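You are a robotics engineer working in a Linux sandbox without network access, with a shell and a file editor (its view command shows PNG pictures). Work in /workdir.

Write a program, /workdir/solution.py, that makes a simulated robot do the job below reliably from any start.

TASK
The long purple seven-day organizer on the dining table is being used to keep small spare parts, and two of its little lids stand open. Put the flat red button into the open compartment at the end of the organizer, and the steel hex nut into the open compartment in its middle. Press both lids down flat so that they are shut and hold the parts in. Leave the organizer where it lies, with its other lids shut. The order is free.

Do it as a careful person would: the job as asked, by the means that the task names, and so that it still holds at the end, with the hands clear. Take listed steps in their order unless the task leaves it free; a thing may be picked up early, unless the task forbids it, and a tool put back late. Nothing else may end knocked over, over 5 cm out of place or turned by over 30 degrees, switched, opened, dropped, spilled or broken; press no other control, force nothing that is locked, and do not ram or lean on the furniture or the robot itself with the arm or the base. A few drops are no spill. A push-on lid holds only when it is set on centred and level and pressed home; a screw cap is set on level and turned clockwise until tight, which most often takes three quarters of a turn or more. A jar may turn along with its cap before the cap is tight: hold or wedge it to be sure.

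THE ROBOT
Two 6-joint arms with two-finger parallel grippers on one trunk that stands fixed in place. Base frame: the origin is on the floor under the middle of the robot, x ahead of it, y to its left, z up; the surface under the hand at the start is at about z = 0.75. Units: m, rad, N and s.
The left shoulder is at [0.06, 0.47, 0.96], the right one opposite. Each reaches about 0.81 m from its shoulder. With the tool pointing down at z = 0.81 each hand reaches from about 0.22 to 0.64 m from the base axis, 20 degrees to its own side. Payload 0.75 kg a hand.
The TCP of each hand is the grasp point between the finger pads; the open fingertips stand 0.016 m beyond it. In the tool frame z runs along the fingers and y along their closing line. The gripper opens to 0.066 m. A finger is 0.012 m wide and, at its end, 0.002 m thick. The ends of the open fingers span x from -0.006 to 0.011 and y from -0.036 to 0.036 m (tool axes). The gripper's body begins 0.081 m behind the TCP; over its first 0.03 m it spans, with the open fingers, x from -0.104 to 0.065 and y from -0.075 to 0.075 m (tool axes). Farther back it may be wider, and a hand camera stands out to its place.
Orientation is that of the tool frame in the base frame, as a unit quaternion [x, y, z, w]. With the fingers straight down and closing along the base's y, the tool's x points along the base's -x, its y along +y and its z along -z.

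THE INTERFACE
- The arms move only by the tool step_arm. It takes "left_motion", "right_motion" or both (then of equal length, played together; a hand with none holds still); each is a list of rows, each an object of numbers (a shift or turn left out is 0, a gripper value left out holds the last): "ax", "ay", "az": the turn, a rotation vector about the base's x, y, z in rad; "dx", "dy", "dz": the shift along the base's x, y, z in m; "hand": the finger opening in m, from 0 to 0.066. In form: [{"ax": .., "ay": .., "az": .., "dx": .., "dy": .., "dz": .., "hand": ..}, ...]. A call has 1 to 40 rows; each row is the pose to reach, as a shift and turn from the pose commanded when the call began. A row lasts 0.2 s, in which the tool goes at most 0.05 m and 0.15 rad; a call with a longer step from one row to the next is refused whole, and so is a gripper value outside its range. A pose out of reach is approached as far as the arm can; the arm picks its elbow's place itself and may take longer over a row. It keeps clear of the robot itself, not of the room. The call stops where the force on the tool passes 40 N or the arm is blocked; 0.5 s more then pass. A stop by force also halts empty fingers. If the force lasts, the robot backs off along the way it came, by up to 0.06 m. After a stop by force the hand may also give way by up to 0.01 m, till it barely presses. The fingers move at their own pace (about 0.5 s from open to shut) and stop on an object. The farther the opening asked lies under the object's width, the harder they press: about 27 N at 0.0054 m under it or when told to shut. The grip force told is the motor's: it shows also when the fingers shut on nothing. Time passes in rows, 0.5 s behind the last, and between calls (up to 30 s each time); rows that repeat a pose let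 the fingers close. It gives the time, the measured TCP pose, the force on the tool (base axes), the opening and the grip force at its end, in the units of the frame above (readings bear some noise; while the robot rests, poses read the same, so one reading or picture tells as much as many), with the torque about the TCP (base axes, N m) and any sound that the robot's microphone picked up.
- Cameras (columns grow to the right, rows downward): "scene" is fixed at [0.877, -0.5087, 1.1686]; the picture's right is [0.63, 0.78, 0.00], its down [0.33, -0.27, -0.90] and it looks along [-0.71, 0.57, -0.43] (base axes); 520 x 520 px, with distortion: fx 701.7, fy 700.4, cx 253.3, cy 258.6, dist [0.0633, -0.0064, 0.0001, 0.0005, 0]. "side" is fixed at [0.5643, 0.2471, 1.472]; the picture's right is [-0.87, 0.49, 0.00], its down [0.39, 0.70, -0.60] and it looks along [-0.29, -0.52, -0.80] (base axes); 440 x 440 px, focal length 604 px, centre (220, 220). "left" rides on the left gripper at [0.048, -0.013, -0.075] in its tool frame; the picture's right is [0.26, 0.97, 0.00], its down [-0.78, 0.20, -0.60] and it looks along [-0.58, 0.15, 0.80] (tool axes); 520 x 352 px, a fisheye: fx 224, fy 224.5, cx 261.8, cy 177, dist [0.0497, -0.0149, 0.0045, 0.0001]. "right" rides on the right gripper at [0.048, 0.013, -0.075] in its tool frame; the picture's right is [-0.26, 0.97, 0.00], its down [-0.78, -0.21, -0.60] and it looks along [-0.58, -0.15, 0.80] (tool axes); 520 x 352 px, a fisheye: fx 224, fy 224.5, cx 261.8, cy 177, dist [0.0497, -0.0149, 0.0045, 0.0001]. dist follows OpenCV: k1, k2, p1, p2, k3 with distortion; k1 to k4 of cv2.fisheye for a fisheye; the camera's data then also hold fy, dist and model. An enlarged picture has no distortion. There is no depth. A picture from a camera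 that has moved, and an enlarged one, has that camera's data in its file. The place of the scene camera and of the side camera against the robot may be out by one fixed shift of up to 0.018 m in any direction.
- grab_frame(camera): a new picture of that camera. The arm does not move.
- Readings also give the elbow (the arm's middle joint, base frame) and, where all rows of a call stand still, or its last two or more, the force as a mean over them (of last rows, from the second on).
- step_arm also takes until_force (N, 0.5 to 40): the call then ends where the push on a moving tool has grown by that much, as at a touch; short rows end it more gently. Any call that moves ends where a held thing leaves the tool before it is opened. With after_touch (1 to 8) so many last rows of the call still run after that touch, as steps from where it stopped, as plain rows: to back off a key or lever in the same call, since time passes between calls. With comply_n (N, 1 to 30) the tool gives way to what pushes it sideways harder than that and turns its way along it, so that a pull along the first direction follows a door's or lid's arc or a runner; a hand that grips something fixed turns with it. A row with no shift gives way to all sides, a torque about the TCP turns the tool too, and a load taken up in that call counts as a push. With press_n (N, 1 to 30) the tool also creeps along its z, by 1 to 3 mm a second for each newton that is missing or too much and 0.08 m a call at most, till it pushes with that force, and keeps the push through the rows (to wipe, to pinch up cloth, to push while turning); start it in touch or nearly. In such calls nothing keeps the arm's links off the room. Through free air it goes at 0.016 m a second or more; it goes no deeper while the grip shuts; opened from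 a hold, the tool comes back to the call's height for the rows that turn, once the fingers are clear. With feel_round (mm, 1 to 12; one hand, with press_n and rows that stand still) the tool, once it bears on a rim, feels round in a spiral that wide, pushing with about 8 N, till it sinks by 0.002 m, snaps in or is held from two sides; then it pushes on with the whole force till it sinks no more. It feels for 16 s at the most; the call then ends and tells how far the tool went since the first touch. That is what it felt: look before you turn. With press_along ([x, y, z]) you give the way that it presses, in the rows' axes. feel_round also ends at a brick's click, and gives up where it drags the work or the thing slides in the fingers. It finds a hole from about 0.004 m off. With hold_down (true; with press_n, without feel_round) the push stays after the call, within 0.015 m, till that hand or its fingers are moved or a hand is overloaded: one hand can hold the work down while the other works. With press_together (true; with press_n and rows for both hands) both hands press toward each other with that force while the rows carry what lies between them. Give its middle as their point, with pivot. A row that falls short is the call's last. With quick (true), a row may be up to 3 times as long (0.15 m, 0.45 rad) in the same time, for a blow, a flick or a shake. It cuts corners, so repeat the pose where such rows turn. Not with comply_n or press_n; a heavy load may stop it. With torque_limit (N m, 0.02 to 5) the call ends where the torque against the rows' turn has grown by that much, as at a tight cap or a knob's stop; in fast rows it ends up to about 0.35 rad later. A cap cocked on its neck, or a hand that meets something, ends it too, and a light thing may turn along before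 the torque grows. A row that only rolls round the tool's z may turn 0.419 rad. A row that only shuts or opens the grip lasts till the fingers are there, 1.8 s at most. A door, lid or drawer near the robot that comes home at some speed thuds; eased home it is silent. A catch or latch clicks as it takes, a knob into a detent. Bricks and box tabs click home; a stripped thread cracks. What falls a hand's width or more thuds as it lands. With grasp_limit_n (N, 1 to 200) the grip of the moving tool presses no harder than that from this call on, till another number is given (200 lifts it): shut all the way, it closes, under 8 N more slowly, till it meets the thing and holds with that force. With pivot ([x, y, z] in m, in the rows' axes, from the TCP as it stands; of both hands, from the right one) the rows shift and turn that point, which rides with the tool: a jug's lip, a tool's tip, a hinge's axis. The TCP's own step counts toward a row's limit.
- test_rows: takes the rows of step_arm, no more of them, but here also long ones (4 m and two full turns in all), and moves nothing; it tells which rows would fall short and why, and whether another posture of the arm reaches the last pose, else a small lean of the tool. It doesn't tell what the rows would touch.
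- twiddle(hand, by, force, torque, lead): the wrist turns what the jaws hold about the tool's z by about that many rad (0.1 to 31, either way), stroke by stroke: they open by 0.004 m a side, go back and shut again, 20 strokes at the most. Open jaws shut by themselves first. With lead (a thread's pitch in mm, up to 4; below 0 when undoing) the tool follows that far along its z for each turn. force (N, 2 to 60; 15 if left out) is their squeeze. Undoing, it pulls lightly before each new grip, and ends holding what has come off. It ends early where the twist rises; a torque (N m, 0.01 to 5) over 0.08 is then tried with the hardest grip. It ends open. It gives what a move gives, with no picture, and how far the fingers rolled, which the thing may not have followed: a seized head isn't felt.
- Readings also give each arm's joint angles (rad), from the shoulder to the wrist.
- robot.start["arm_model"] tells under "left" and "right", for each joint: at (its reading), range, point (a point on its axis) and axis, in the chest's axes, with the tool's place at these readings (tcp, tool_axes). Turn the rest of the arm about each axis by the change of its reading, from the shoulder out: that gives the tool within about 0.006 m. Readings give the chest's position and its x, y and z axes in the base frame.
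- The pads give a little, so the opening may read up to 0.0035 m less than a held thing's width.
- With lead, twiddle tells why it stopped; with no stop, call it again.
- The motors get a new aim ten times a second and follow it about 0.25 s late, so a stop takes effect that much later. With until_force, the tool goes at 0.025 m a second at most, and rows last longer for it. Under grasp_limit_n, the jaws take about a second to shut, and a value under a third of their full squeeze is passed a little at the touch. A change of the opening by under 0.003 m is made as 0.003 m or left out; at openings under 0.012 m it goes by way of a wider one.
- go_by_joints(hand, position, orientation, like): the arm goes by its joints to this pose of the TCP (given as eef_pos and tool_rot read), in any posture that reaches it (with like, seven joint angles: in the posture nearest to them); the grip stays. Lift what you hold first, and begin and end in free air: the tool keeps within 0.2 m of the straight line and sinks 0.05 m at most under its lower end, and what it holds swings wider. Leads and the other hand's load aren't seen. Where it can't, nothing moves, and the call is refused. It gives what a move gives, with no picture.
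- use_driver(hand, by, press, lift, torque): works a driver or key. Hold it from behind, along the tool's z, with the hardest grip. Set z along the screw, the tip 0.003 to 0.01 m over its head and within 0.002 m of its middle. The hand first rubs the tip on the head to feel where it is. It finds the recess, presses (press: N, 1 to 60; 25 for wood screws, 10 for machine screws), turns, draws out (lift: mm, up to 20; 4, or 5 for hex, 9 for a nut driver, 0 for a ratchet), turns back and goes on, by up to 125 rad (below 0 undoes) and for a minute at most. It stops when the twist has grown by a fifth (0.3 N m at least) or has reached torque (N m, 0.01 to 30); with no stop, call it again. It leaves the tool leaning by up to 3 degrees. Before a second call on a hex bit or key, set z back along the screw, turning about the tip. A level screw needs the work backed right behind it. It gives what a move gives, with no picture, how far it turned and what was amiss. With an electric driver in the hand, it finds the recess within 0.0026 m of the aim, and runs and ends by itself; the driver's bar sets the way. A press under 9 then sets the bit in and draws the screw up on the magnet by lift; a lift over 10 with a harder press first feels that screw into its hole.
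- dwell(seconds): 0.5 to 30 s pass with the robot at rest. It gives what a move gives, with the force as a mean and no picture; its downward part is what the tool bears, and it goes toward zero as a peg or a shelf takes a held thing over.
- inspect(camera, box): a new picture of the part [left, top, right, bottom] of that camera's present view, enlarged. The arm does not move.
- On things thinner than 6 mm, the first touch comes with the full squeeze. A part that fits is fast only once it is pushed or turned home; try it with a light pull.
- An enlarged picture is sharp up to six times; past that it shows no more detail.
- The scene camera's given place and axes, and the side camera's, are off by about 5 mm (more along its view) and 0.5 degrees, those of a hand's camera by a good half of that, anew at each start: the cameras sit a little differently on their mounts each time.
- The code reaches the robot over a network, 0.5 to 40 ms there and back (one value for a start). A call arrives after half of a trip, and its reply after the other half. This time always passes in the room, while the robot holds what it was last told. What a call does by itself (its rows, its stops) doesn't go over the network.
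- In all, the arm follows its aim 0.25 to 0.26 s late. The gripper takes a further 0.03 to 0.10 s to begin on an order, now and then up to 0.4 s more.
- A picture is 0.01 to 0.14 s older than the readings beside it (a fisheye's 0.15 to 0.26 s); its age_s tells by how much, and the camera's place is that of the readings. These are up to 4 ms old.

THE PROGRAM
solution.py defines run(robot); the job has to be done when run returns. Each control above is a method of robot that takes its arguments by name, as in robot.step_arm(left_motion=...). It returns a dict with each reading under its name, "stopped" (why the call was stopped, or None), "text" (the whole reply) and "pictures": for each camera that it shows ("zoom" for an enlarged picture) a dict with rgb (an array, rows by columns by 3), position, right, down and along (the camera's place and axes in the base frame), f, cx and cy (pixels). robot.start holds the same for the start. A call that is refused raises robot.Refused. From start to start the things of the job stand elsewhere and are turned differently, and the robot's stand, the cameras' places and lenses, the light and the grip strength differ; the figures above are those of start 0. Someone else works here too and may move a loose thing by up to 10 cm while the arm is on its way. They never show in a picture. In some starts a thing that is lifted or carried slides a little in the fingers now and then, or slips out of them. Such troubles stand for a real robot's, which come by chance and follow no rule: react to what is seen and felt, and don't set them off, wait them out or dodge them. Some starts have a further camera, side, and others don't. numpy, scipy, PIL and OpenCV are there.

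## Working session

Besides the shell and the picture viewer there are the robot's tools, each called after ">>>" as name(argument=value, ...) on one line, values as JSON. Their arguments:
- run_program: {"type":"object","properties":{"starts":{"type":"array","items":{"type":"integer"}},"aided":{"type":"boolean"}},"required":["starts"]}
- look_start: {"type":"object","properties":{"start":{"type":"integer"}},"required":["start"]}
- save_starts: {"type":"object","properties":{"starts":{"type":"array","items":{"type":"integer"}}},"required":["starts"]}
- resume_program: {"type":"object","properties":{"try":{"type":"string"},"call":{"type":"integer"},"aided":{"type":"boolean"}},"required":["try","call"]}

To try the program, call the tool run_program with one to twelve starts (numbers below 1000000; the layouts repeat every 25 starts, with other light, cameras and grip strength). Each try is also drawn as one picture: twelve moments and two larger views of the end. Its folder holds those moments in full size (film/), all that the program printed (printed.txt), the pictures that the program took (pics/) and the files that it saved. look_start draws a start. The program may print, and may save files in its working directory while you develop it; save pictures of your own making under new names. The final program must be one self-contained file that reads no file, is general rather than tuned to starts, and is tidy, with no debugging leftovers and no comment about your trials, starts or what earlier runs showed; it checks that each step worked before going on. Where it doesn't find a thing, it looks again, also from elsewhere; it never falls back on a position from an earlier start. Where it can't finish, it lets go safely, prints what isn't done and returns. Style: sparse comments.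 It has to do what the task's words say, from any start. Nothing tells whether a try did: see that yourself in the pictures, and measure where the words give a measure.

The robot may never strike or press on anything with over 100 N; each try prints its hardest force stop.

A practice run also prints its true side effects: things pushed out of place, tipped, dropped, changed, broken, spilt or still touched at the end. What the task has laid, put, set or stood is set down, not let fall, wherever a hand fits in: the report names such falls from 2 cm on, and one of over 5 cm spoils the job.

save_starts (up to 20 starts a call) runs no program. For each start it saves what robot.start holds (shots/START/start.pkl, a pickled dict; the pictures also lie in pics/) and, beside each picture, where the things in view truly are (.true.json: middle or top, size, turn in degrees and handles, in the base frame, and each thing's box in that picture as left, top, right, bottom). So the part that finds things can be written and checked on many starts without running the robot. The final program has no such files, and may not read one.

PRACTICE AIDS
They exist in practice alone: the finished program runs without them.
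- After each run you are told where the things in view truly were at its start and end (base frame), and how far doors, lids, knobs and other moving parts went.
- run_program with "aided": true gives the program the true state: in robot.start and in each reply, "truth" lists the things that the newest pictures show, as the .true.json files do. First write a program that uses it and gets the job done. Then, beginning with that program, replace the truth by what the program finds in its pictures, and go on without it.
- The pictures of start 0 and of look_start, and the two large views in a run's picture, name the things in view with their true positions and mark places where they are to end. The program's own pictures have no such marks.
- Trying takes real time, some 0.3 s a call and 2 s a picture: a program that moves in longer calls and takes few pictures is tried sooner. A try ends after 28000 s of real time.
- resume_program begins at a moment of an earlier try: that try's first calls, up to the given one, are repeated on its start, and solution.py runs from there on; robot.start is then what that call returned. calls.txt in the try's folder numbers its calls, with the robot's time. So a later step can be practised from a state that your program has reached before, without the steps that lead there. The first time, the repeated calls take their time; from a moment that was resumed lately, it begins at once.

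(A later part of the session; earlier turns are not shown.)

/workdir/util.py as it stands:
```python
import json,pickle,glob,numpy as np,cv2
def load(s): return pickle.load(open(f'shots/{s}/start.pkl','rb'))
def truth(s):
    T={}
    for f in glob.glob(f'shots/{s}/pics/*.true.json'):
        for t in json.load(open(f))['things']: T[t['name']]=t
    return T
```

View /workdir/pics/m_scene.png

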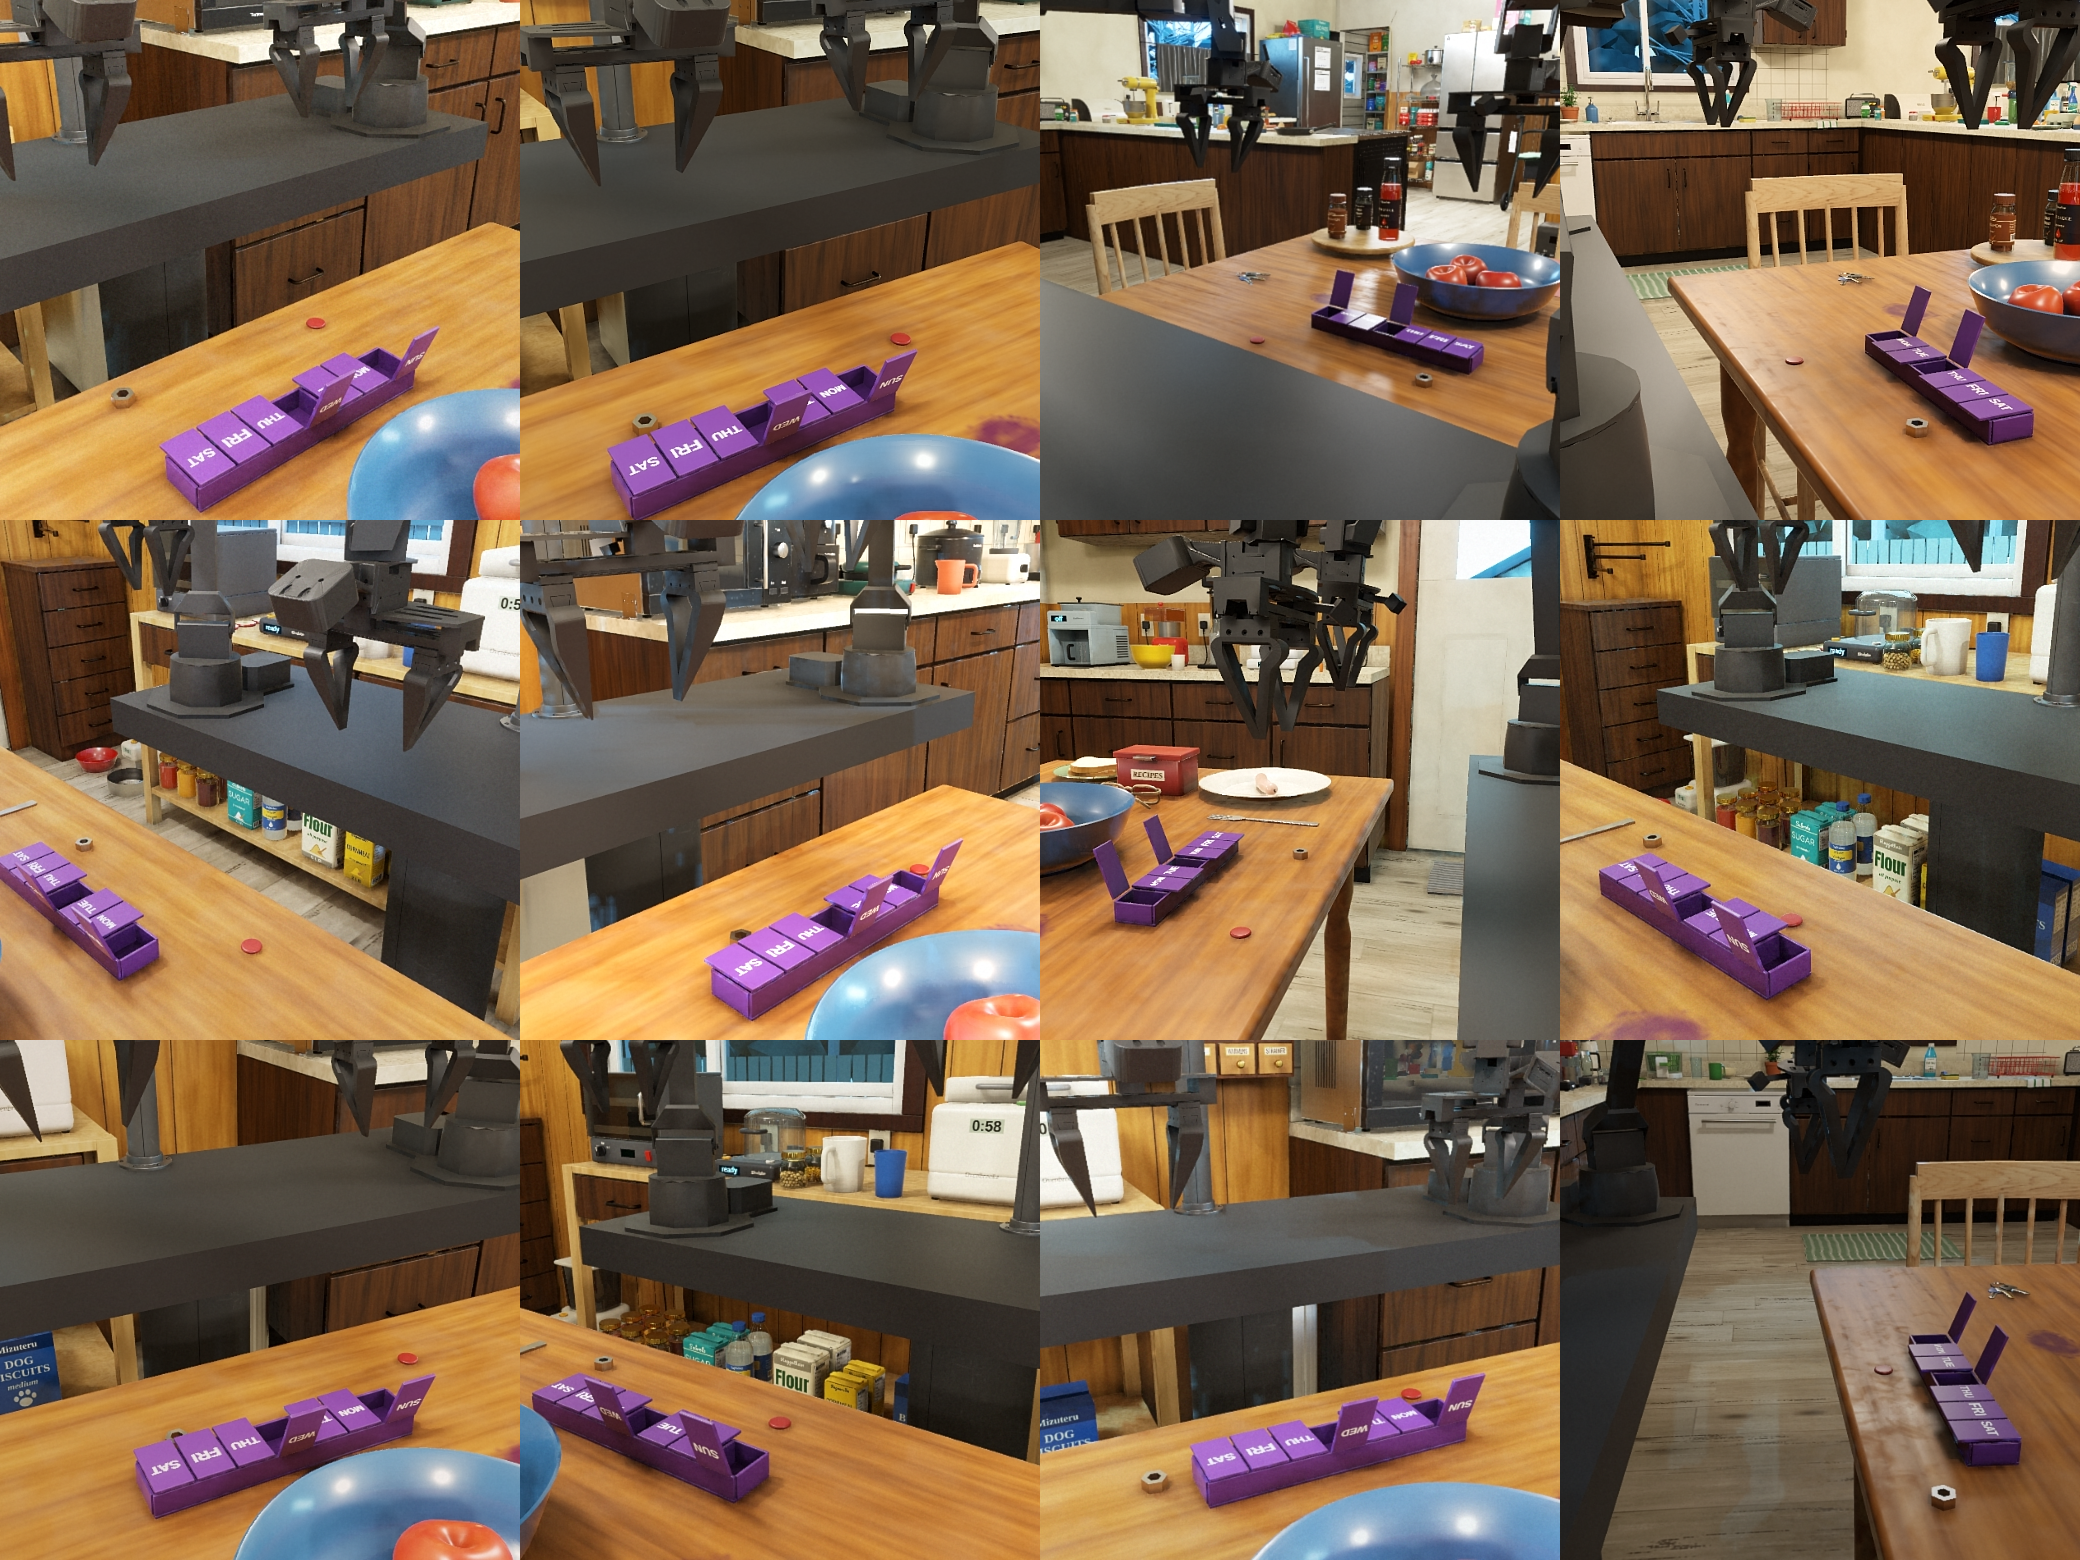

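View /workdir/pics/m_right.png

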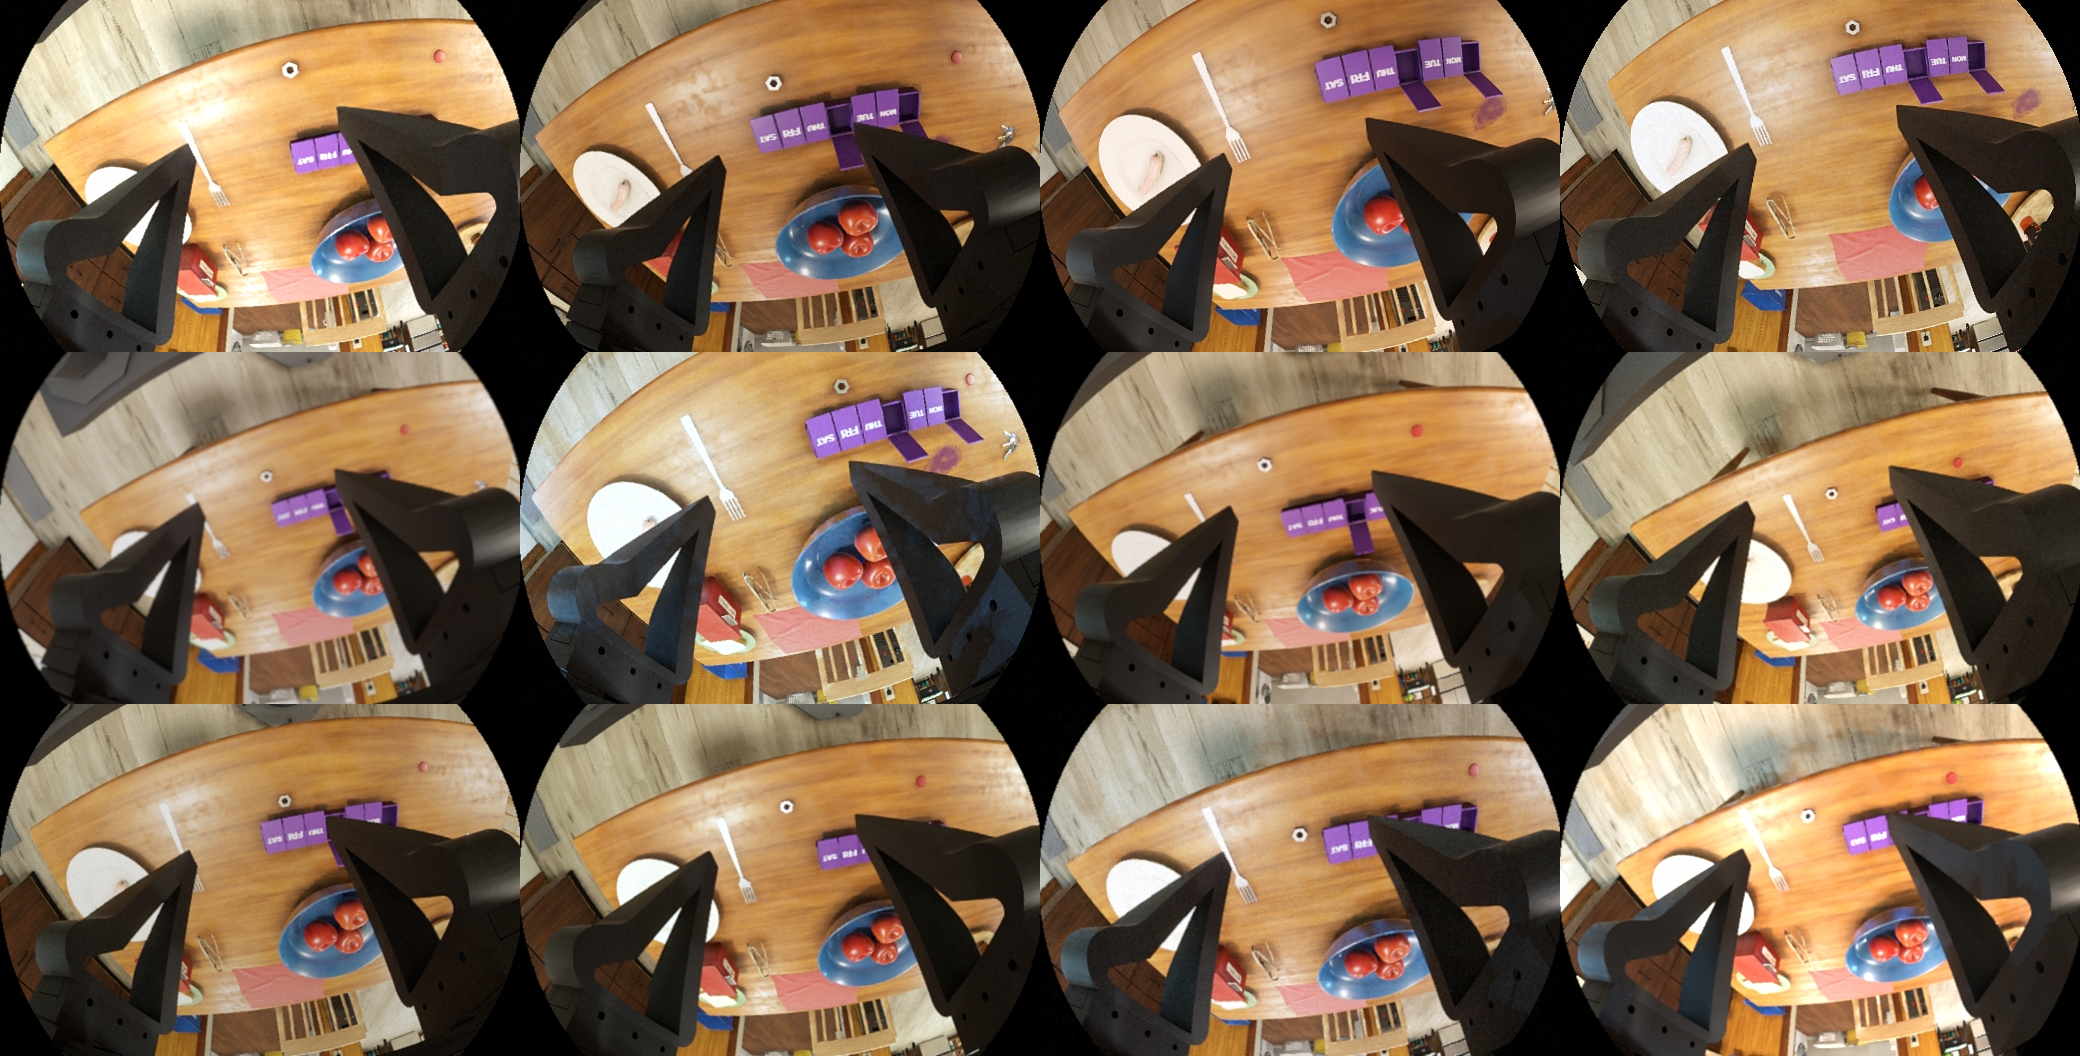

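```bash
cd /workdir; python3 -c "
from util import *
for s in range(13,15):
    S=load(s);T=truth(s)
    print('---',s,list(S['pictures']),S['left_eef_pos'],S['right_eef_pos'],S['chest position'], S['pictures']['scene']['position'])
    for n,t in T.items():
        if 'lid' in n:
            if t['now']>5: print('   ',n[:14],t['centre'],t['pivot'],t['axis'],t['now'],t['handles'])
        else: print('   ',t)
for s in range(15):
    S=load(s); print(s,S['left_tool_rot'],S['right_tool_rot'],[ (p['rgb'].shape,p['f'],p['cx'],p['cy']) for p in S['pictures'].values()])
ims=[load(s)['pictures']['side']['rgb'] for s in range(12)]
M=np.vstack([np.hstack(ims[i*4:i*4+4]) for i in range(3)])
cv2.imwrite(f'pics/m_side.png',M[...,::-1])
a=load(4)['pictures']['scene']['rgb'][0:260,260:520]
b=load(6)['pictures']['scene']['rgb'][0:260,90:350]
c=load(1)['pictures']['scene']['rgb'][0:260,0:260]
M=np.hstack([cv2.resize(cv2.convertScaleAbs(x,alpha=1.8),None,fx=2.5,fy=2.5,interpolation=cv2.INTER_CUBIC) for x in (a,b,c)])
cv2.imwrite('pics/fing.png',M[...,::-1])
"
```

```text
--- 13 ['scene', 'right', 'left', 'side'] [0.3432, 0.0872, 1.0452] [0.3946, -0.2446, 0.9986] [-0.0001, -0.0, 0.9599] [0.7529 0.4604 1.0684]
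    {'name': 'lost button', 'centre': [0.415, 0.047, 0.752], 'size': [0.022, 0.022, 0.004], 'yaw': -134.0, 'tilt': 0, 'foot_top_z': [0.75, 0.754], 'box': [219, 96, 231, 109]}
    {'name': 'sunday cell of the evening pill organizer', 'top': [0.483, 0.018, 0.752], 'size': [0.03, 0.038], 'yaw': -90.0}
    {'name': 'hex nut', 'centre': [0.374, -0.208, 0.755], 'size': [0.019, 0.022, 0.01], 'yaw': -162.0, 'tilt': 0, 'foot_top_z': [0.75, 0.76], 'box': [89, 48, 104, 63]}
    {'name': 'wednesday cell of the evening pill organizer', 'top': [0.483, -0.09, 0.752], 'size': [0.03, 0.038], 'yaw': -90.0}
    sunday lid of  [0.518, 0.018, 0.802] [0.507, 0.018, 0.775] [0.0, 1.0, 0.0] 110.0 [[0.526, 0.018, 0.826]]
    wednesday lid  [0.518, -0.09, 0.802] [0.507, -0.09, 0.775] [0.0, 1.0, 0.0] 110.0 [[0.526, -0.09, 0.826]]
    {'name': 'fork', 'centre': [0.473, -0.37, 0.752], 'size': [0.19, 0.024, 0.004], 'yaw': 0.0, 'tilt': 0, 'foot_top_z': [0.75, 0.754], 'box': [23, 40, 71, 139]}
    {'name': 'evening pill organizer', 'centre': [0.483, -0.09, 0.762], 'size': [0.255, 0.048, 0.024], 'yaw': -90.0, 'tilt': 0, 'foot_top_z': [0.75, 0.774], 'box': [90, 84, 215, 157]}
    {'name': 'apple', 'centre': [0.76, -0.19, 0.782], 'size': [0.074, 0.072, 0.066], 'yaw': -78.0, 'tilt': 24, 'foot_top_z': [0.732, 0.832]}
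    {'name': 'sausage', 'centre': [0.534, -0.568, 0.767], 'corners': [[0.565, -0.617, 0.769], [0.508, -0.518, 0.769], [0.496, -0.532, 0.767], [0.558, -0.624, 0.766]], 'top_z': 0.779, 'box': [-1, 96, 11, 119]}
--- 14 ['scene', 'right', 'left', 'side'] [0.3542, 0.2238, 1.0647] [0.3475, -0.0662, 0.9847] [0.0, 0.0001, 0.9599] [0.9881 0.3664 1.172 ]
    {'name': 'lost button', 'centre': [0.44, 0.136, 0.752], 'size': [0.022, 0.022, 0.004], 'yaw': 7.0, 'tilt': 0, 'foot_top_z': [0.75, 0.754], 'box': [178, 87, 192, 101]}
    {'name': 'sunday cell of the evening pill organizer', 'top': [0.56, 0.155, 0.752], 'size': [0.03, 0.038], 'yaw': -90.0}
    {'name': 'hex nut', 'centre': [0.423, -0.12, 0.755], 'size': [0.019, 0.022, 0.01], 'yaw': -98.0, 'tilt': 0, 'foot_top_z': [0.75, 0.76], 'box': [57, 71, 71, 87]}
    {'name': 'wednesday cell of the evening pill organizer', 'top': [0.56, 0.047, 0.752], 'size': [0.03, 0.038], 'yaw': -90.0}
    sunday lid of  [0.595, 0.155, 0.802] [0.584, 0.155, 0.775] [0.0, 1.0, 0.0] 110.0 [[0.603, 0.155, 0.826]]
    wednesday lid  [0.595, 0.047, 0.802] [0.584, 0.047, 0.775] [0.0, 1.0, 0.0] 110.0 [[0.603, 0.047, 0.826]]
    {'name': 'evening pill organizer', 'centre': [0.56, 0.047, 0.762], 'size': [0.255, 0.048, 0.024], 'yaw': -90.0, 'tilt': 0, 'foot_top_z': [0.75, 0.774], 'box': [86, 122, 202, 171]}
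    {'name': 'fork', 'centre': [0.55, -0.233, 0.752], 'size': [0.19, 0.024, 0.004], 'yaw': 0.0, 'tilt': 0, 'foot_top_z': [0.75, 0.754], 'box': [22, 87, 51, 145]}
0 [0.001, 1.0, 0.005, -0.004] [-0.001, 1.0, -0.003, -0.004] [((520, 520, 3), 701.7, 253.3, 258.6), ((352, 520, 3), 224.0, 261.8, 177.0), ((352, 520, 3), 224.0, 261.8, 177.0), ((440, 440, 3), 604.4, 220.0, 220.0)]
1 [0.001, 1.0, 0.004, -0.004] [0.0, 1.0, -0.005, -0.005] [((520, 520, 3), 701.7, 253.3, 258.6), ((352, 520, 3), 224.0, 261.8, 177.0), ((352, 520, 3), 224.0, 261.8, 177.0), ((440, 440, 3), 561.4, 220.0, 220.0)]
2 [0.001, 1.0, 0.006, -0.004] [-0.001, 1.0, -0.003, -0.005] [((520, 520, 3), 565.5, 253.3, 258.6), ((352, 520, 3), 224.0, 261.8, 177.0), ((352, 520, 3), 224.0, 261.8, 177.0), ((440, 440, 3), 604.4, 220.0, 220.0)]
3 [0.001, 1.0, 0.006, -0.003] [-0.001, 1.0, -0.001, -0.005] [((520, 520, 3), 701.7, 253.3, 258.6), ((352, 520, 3), 224.0, 261.8, 177.0), ((352, 520, 3), 224.0, 261.8, 177.0), ((440, 440, 3), 488.1, 220.0, 220.0)]
4 [0.001, 1.0, 0.005, -0.003] [0.0, 1.0, -0.002, -0.003] [((520, 520, 3), 629.1, 253.3, 258.6), ((352, 520, 3), 224.0, 261.8, 177.0), ((352, 520, 3), 224.0, 261.8, 177.0), ((440, 440, 3), 604.4, 220.0, 220.0)]
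5 [0.0, 1.0, 0.005, -0.003] [-0.001, 1.0, -0.003, -0.004] [((520, 520, 3), 701.7, 253.3, 258.6), ((352, 520, 3), 224.0, 261.8, 177.0), ((352, 520, 3), 224.0, 261.8, 177.0), ((440, 440, 3), 548.9, 220.0, 220.0)]
6 [0.001, 1.0, 0.005, -0.004] [0.0, 1.0, -0.004, -0.003] [((520, 520, 3), 640.9, 253.3, 258.6), ((352, 520, 3), 224.0, 261.8, 177.0), ((352, 520, 3), 224.0, 261.8, 177.0), ((440, 440, 3), 604.4, 220.0, 220.0)]
7 [0.001, 1.0, 0.004, -0.005] [0.0, 1.0, -0.004, -0.003] [((520, 520, 3), 701.7, 253.3, 258.6), ((352, 520, 3), 224.0, 261.8, 177.0), ((352, 520, 3), 224.0, 261.8, 177.0), ((440, 440, 3), 433.3, 220.0, 220.0)]
8 [0.001, 1.0, 0.005, -0.004] [-0.003, 1.0, -0.004, -0.004] [((520, 520, 3), 701.7, 253.3, 258.6), ((352, 520, 3), 224.0, 261.8, 177.0), ((352, 520, 3), 224.0, 261.8, 177.0), ((440, 440, 3), 562.2, 220.0, 220.0)]
9 [0.001, 1.0, 0.007, -0.003] [-0.001, 1.0, -0.003, -0.004] [((520, 520, 3), 701.7, 253.3, 258.6), ((352, 520, 3), 224.0, 261.8, 177.0), ((352, 520, 3), 224.0, 261.8, 177.0), ((440, 440, 3), 495.5, 220.0, 220.0)]
10 [0.001, 1.0, 0.005, -0.004] [-0.001, 1.0, -0.004, -0.005] [((520, 520, 3), 701.7, 253.3, 258.6), ((352, 520, 3), 224.0, 261.8, 177.0), ((352, 520, 3), 224.0, 261.8, 177.0), ((440, 440, 3), 604.4, 220.0, 220.0)]
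11 [0.001, 1.0, 0.006, -0.004] [-0.002, 1.0, -0.002, -0.003] [((520, 520, 3), 701.7, 253.3, 258.6), ((352, 520, 3), 224.0, 261.8, 177.0), ((352, 520, 3), 224.0, 261.8, 177.0), ((440, 440, 3), 604.4, 220.0, 220.0)]
12 [0.0, 1.0, 0.005, -0.004] [-0.001, 1.0, -0.004, -0.003] [((520, 520, 3), 701.7, 253.3, 258.6), ((352, 520, 3), 224.0, 261.8, 177.0), ((352, 520, 3), 224.0, 261.8, 177.0), ((440, 440, 3), 516.8, 220.0, 220.0)]
13 [0.0, 1.0, 0.005, -0.003] [-0.001, 1.0, -0.004, -0.004] [((520, 520, 3), 701.7, 253.3, 258.6), ((352, 520, 3), 224.0, 261.8, 177.0), ((352, 520, 3), 224.0, 261.8, 177.0), ((440, 440, 3), 604.4, 220.0, 220.0)]
14 [0.0, 1.0, 0.004, -0.003] [0.0, 1.0, -0.006, -0.004] [((520, 520, 3), 701.7, 253.3, 258.6), ((352, 520, 3), 224.0, 261.8, 177.0), ((352, 520, 3), 224.0, 261.8, 177.0), ((440, 440, 3), 604.4, 220.0, 220.0)]
```

View /workdir/pics/fing.png

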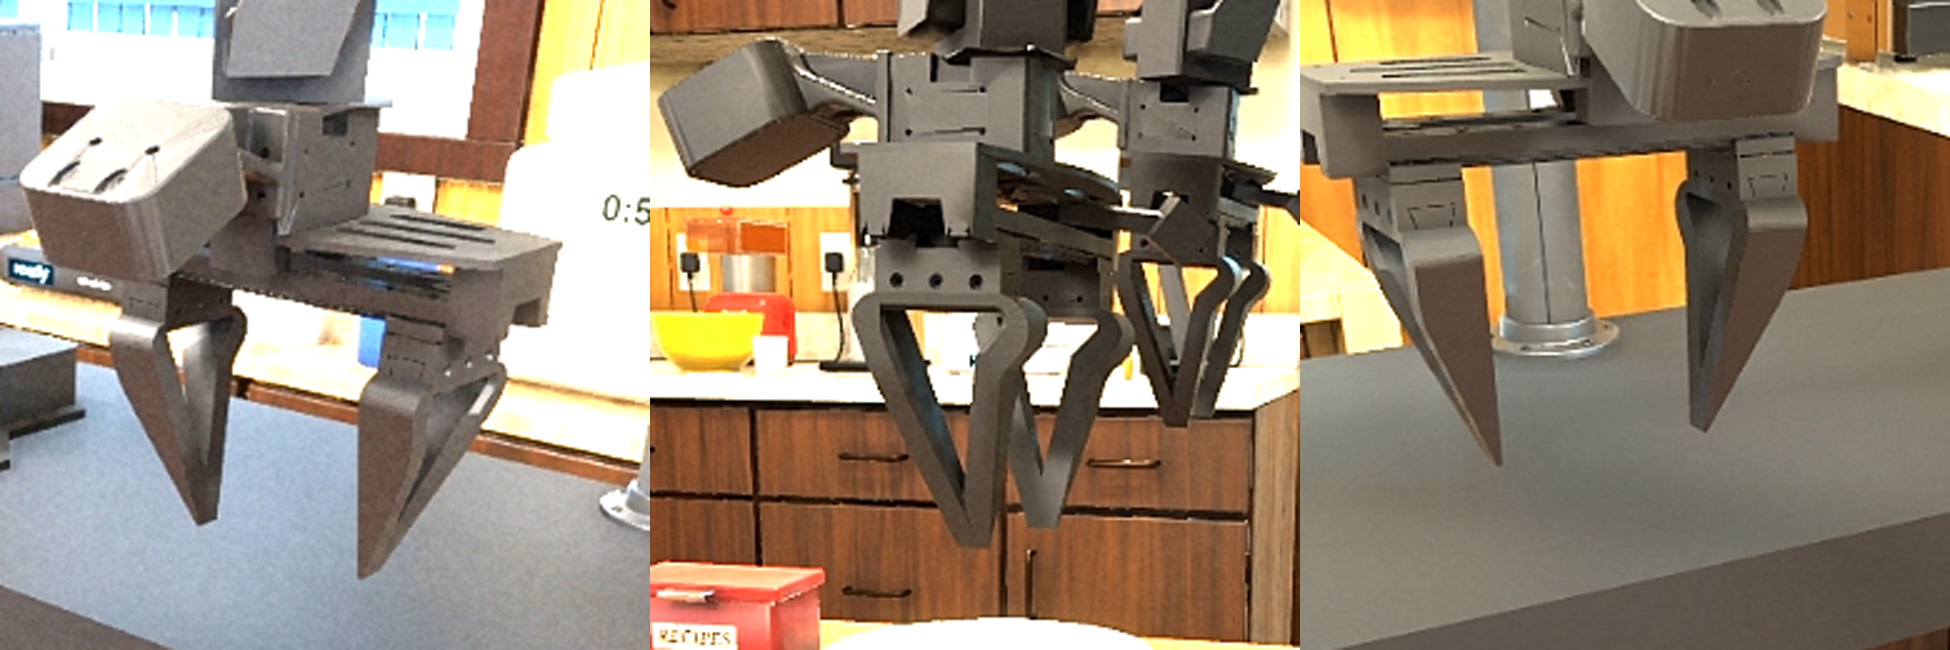

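View /workdir/pics/m_left.png

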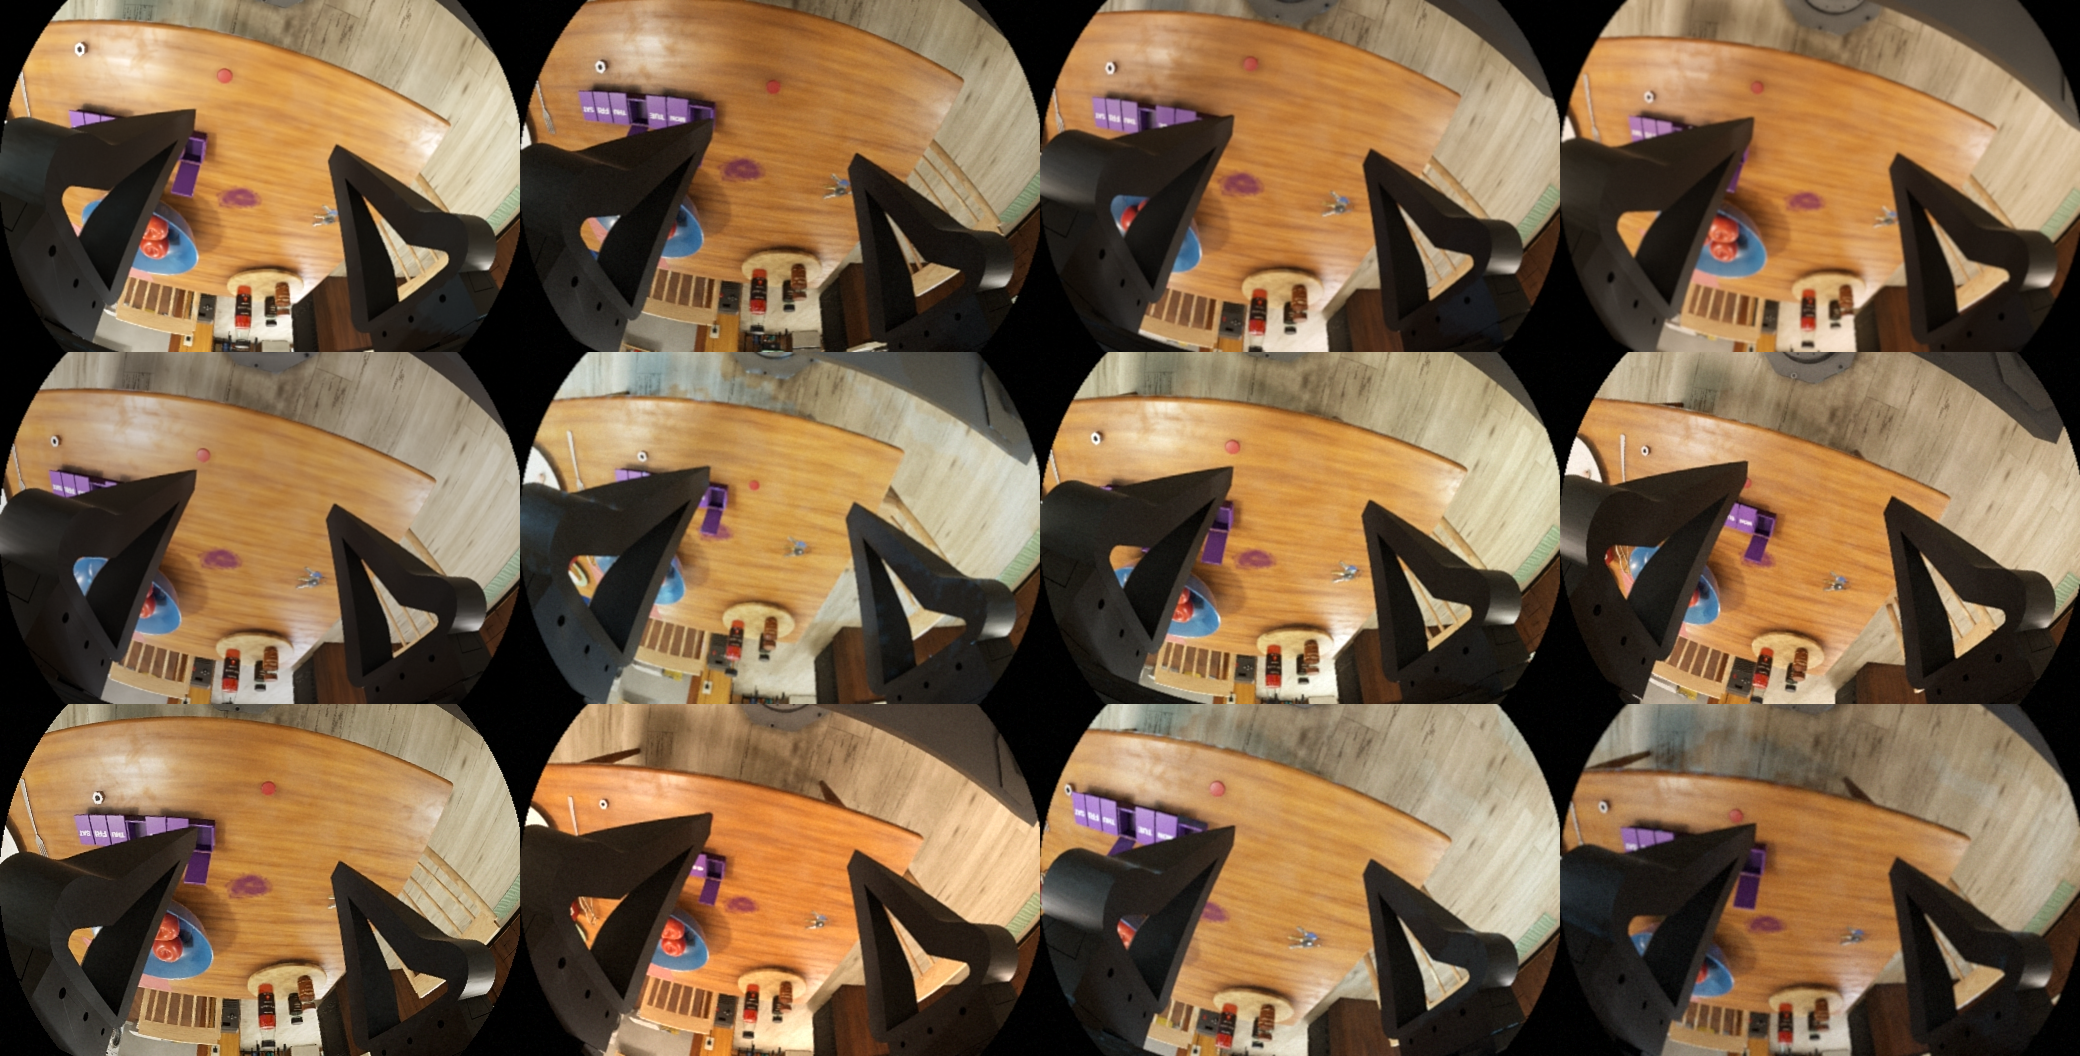

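```bash
cd /workdir; cat > solution.py <<'E'
import numpy as np, pickle, time
from scipy.spatial.transform import Rotation as Rot
LOG=[]
def run(robot):
    def rec(tag,r):
        LOG.append((tag,r)); return r
    r=rec('start',robot.start)
    r=rec('z',robot.inspect(camera='scene',box=[150,320,450,520])); print(r['text'][:1500]); print({k:(v if k!='rgb' else v.shape) for k,v in r['pictures']['zoom'].items()})
    r=rec('z',robot.inspect(camera='scene',box=[280,310,450,440]))
    r=rec('z',robot.inspect(camera='side',box=[40,280,180,420]))
    r=rec('z',robot.inspect(camera='right',box=[170,60,370,220])); print({k:(v if k!='rgb' else v.shape) for k,v in r['pictures']['zoom'].items()})
    r=rec('z',robot.inspect(camera='right',box=[260,40,320,100])); print({k:(v if k!='rgb' else v.shape) for k,v in r['pictures']['zoom'].items()})
    for w in (0.04,0.022,0.0):
        t=time.time()
        r=rec('w',robot.step_arm(right_motion=[{'hand':w}])); print(time.time()-t,list(r['pictures']),r['right_gripper_width'],r['t'])
        r=rec('z',robot.inspect(camera='right',box=[170,60,370,220]))
    print(r['text'])
    r=rec('m',robot.step_arm(right_motion=[{'dx':0.05*k/5,'dy':0.1*k/5,'dz':-0.12*k/5,'hand':0.04} for k in range(1,6)])); print(r['text'])
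    p0=np.array(r['right_eef_pos'])
    for ax in ('dx','dy','dz'):
        for s in (1,1,1,1,1,-1,-1,-1,-1,-1):
            r=robot.step_arm(right_motion=[{ax:0.002*s}])
            print(ax,s,np.round((np.array(r['right_eef_pos'])-p0)*1000,1),r['right_tool_rot'],r['right_contact_force'],r['t'])
    r=robot.dwell(seconds=2); print(r['text'])
    pickle.dump(LOG,open('log.pkl','wb'))
E
```

```text
(no output)
```

>>> run_program(starts=[0], aided=true)

```text
start 0: the program ran to its end; ended at 29 s after 43 calls; force stops 0; side effects: none; picture: runs/002_start0/film.png
truly, at the start (base frame, m): lost button middle [0.388, -0.019, 0.752], turned -87.0 degrees; sunday cell of the evening pill organizer top [0.51, -0.047, 0.752], turned -90.0 degrees; hex nut middle [0.375, -0.257, 0.755], turned 26.0 degrees; wednesday cell of the evening pill organizer top [0.51, -0.155, 0.752], turned -90.0 degrees; sunday lid of the evening pill organizer middle [0.545, -0.047, 0.802], turned to 110.0 degrees (shut 0.0, open 110.0); wednesday lid of the evening pill organizer middle [0.545, -0.155, 0.802], turned to 110.0 degrees (shut 0.0, open 110.0); saturday lid of the evening pill organizer middle [0.505, -0.263, 0.776], turned to -0.0 degrees (shut 0.0, open 110.0); friday lid of the evening pill organizer middle [0.505, -0.227, 0.776], turned to -0.0 degrees (shut 0.0, open 110.0); thursday lid of the evening pill organizer middle [0.505, -0.191, 0.776], turned to -0.0 degrees (shut 0.0, open 110.0); monday lid of the evening pill organizer middle [0.505, -0.083, 0.776], turned to -0.0 degrees (shut 0.0, open 110.0); tuesday lid of the evening pill organizer middle [0.505, -0.119, 0.776], turned to -0.0 degrees (shut 0.0, open 110.0); evening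 pill organizer middle [0.51, -0.155, 0.762], turned -90.0 degrees; fork middle [0.5, -0.435, 0.752], turned 0.0 degrees; bunch of keys middle [0.62, 0.25, 0.753], turned -90.0 degrees; apple middle [0.703, -0.122, 0.788], turned -91.0 degrees
truly, at the end (base frame, m): lost button middle [0.388, -0.019, 0.752], turned -87.0 degrees; sunday cell of the evening pill organizer top [0.51, -0.047, 0.752], turned -90.0 degrees; hex nut middle [0.375, -0.257, 0.755], turned 26.0 degrees; wednesday cell of the evening pill organizer top [0.51, -0.155, 0.752], turned -90.0 degrees; sunday lid of the evening pill organizer middle [0.545, -0.047, 0.802], turned to 110.0 degrees (shut 0.0, open 110.0); wednesday lid of the evening pill organizer middle [0.545, -0.155, 0.802], turned to 110.0 degrees (shut 0.0, open 110.0); thursday lid of the evening pill organizer middle [0.505, -0.191, 0.776], turned to -0.0 degrees (shut 0.0, open 110.0); friday lid of the evening pill organizer middle [0.505, -0.227, 0.776], turned to -0.0 degrees (shut 0.0, open 110.0); tuesday lid of the evening pill organizer middle [0.505, -0.119, 0.776], turned to -0.0 degrees (shut 0.0, open 110.0); evening pill organizer middle [0.51, -0.155, 0.762], turned -90.0 degrees; saturday lid of the evening pill organizer middle [0.505, -0.263, 0.776], turned to -0.0 degrees (shut 0.0, open 110.0); monday lid of the evening pill organizer middle [0.505, -0.083, 0.776], turned to -0.0 degrees (shut 0.0, open 110.0); fork middle [0.5, -0.435, 0.752], turned 0.0 degrees; apple middle [0.703, -0.122, 0.788], turned -91.0 degrees; fruit bowl middle [0.75, -0.15, 0.788], turned -90.0 degrees; apple middle [0.76, -0.19, 0.782], turned -78.0 degrees
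truly, parts that move: sunday lid of the evening pill organizer turns from 0 (shut) to 110 (open) degrees: 110 at the start, 110 to 110 on the way, 110 at the end; wednesday lid of the evening pill organizer turns from 0 (shut) to 110 (open) degrees: 110 at the start, 110 to 110 on the way, 110 at the end; saturday lid of the evening pill organizer turns from 0 (shut) to 110 (open) degrees: -0 at the start, -0 to -0 on the way, -0 at the end; friday lid of the evening pill organizer turns from 0 (shut) to 110 (open) degrees: -0 at the start, -0 to -0 on the way, -0 at the end; thursday lid of the evening pill organizer turns from 0 (shut) to 110 (open) degrees: -0 at the start, -0 to -0 on the way, -0 at the end; monday lid of the evening pill organizer turns from 0 (shut) to 110 (open) degrees: -0 at the start, -0 to -0 on the way, -0 at the end; tuesday lid of the evening pill organizer turns from 0 (shut) to 110 (open) degrees: -0 at the start, -0 to -0 on the way, -0 at the end
, 0.2, 2.4] 9.8
dx -1 [ 8.   4.2 -1.2] [-0.001, 1.0, -0.004, -0.004] [6.0, 4.5, 3.6] 10.5
dx -1 [ 6.3  3.5 -2.9] [-0.001, 1.0, -0.005, -0.005] [7.7, 5.0, 2.8] 11.2
dx -1 [ 4.2  3.3 -5.1] [-0.001, 1.0, -0.007, -0.006] [8.4, 6.5, 1.5] 11.9
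dy 1 [ 3.5  3.8 -5. ] [-0.001, 1.0, -0.007, -0.006] [4.0, 2.9, 0.0] 12.7
dy 1 [ 2.2  5.1 -5.1] [-0.001, 1.0, -0.007, -0.006] [-1.7, -2.3, 0.7] 13.4
dy 1 [ 1.   7.  -5.2] [-0.001, 1.0, -0.007, -0.006] [-6.9, -5.5, -1.2] 14.1
dy 1 [ 1.7 10.3 -2.8] [-0.001, 1.0, -0.004, -0.003] [-9.2, -8.9, -2.5] 14.8
dy 1 [ 1.9 12.7 -1.2] [-0.002, 1.0, -0.002, -0.002] [-11.0, -10.9, -0.5] 15.5
dy -1 [ 2.  12.7 -1.1] [-0.002, 1.0, -0.002, -0.002] [-4.4, -3.8, 1.0] 16.2
dy -1 [ 2.1 12.4 -1.3] [-0.001, 1.0, -0.004, -0.002] [4.3, 5.2, 3.6] 16.9
dy -1 [ 1.7  8.8 -3.5] [0.0, 1.0, -0.006, -0.004] [6.6, 6.4, 2.6] 17.6
dy -1 [ 1.4  6.9 -5. ] [0.0, 1.0, -0.007, -0.006] [7.5, 8.2, 0.8] 18.4
dy -1 [ 0.4  4.7 -6.8] [0.0, 1.0, -0.009, -0.008] [8.9, 8.4, 0.1] 19.1
dz 1 [ 0.9  3.9 -6.8] [0.0, 1.0, -0.009, -0.008] [1.9, 2.7, -1.7] 19.8
dz 1 [ 0.6  3.6 -6.7] [0.0, 1.0, -0.009, -0.009] [2.4, 1.8, -4.7] 20.5
dz 1 [-0.1  2.9 -6.5] [0.0, 1.0, -0.01, -0.01] [0.7, 1.2, -6.8] 21.2
dz 1 [-0.8  2.4 -5.7] [0.0, 1.0, -0.012, -0.013] [-2.5, -2.1, -8.0] 21.9
dz 1 [-1.2  2.1 -5.4] [0.001, 1.0, -0.013, -0.014] [0.7, 2.3, -8.1] 22.6
dz -1 [-1.   2.2 -5.2] [0.001, 1.0, -0.013, -0.014] [1.7, 2.3, -5.9] 23.4
dz -1 [-0.8  2.3 -5. ] [0.001, 1.0, -0.013, -0.013] [3.4, 2.4, -3.3] 24.1
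dz -1 [ 0.3  3.1 -4.9] [0.0, 1.0, -0.01, -0.01] [2.2, 2.5, -2.2] 24.8
dz -1 [ 1.4  3.9 -4.9] [0.0, 1.0, -0.009, -0.008] [6.8, 6.8, -0.2] 25.5
dz -1 [ 1.8  4.2 -4.9] [0.0, 1.0, -0.008, -0.007] [6.6, 5.8, 1.6] 26.2
t: 28.7
left_eef_pos: [0.3523, 0.034, 0.9943]
left_tool_rot: [0.001, 1.0, 0.005, -0.004]
left_contact_force: [3.8, -5.0, 2.6]
left_mean force: [4.32, -6.24, 3.15]
left_moment: [0.15, 0.12, -0.01]
left_gripper_width: 0.066
left_finger_force: 0.1
left_joint angles: [0.981, 0.653, 0.0, 0.813, 0.002, 1.691, 0.977]
left_elbow: [0.1879, 0.2789, 1.162]
right_eef_pos: [0.4007, -0.1881, 0.8683]
right_tool_rot: [0.0, 1.0, -0.008, -0.007]
right_contact_force: [5.8, 5.0, 1.0]
right_mean force: [5.95, 4.86, 0.53]
right_moment: [-0.17, 0.32, -0.05]
right_gripper_width: 0.04
right_finger_force: 0.1
right_joint angles: [0.693, 0.435, 0.0, 1.616, -0.003, 1.11, 0.693]
right_elbow: [0.1991, -0.3548, 1.207]
chest position: [-0.0001, 0.0001, 0.9601]
chest axes: [[1.0, 0.0, 0.0], [0.0, 1.0, 0.0], [0.0, 0.0, 1.0]]
```

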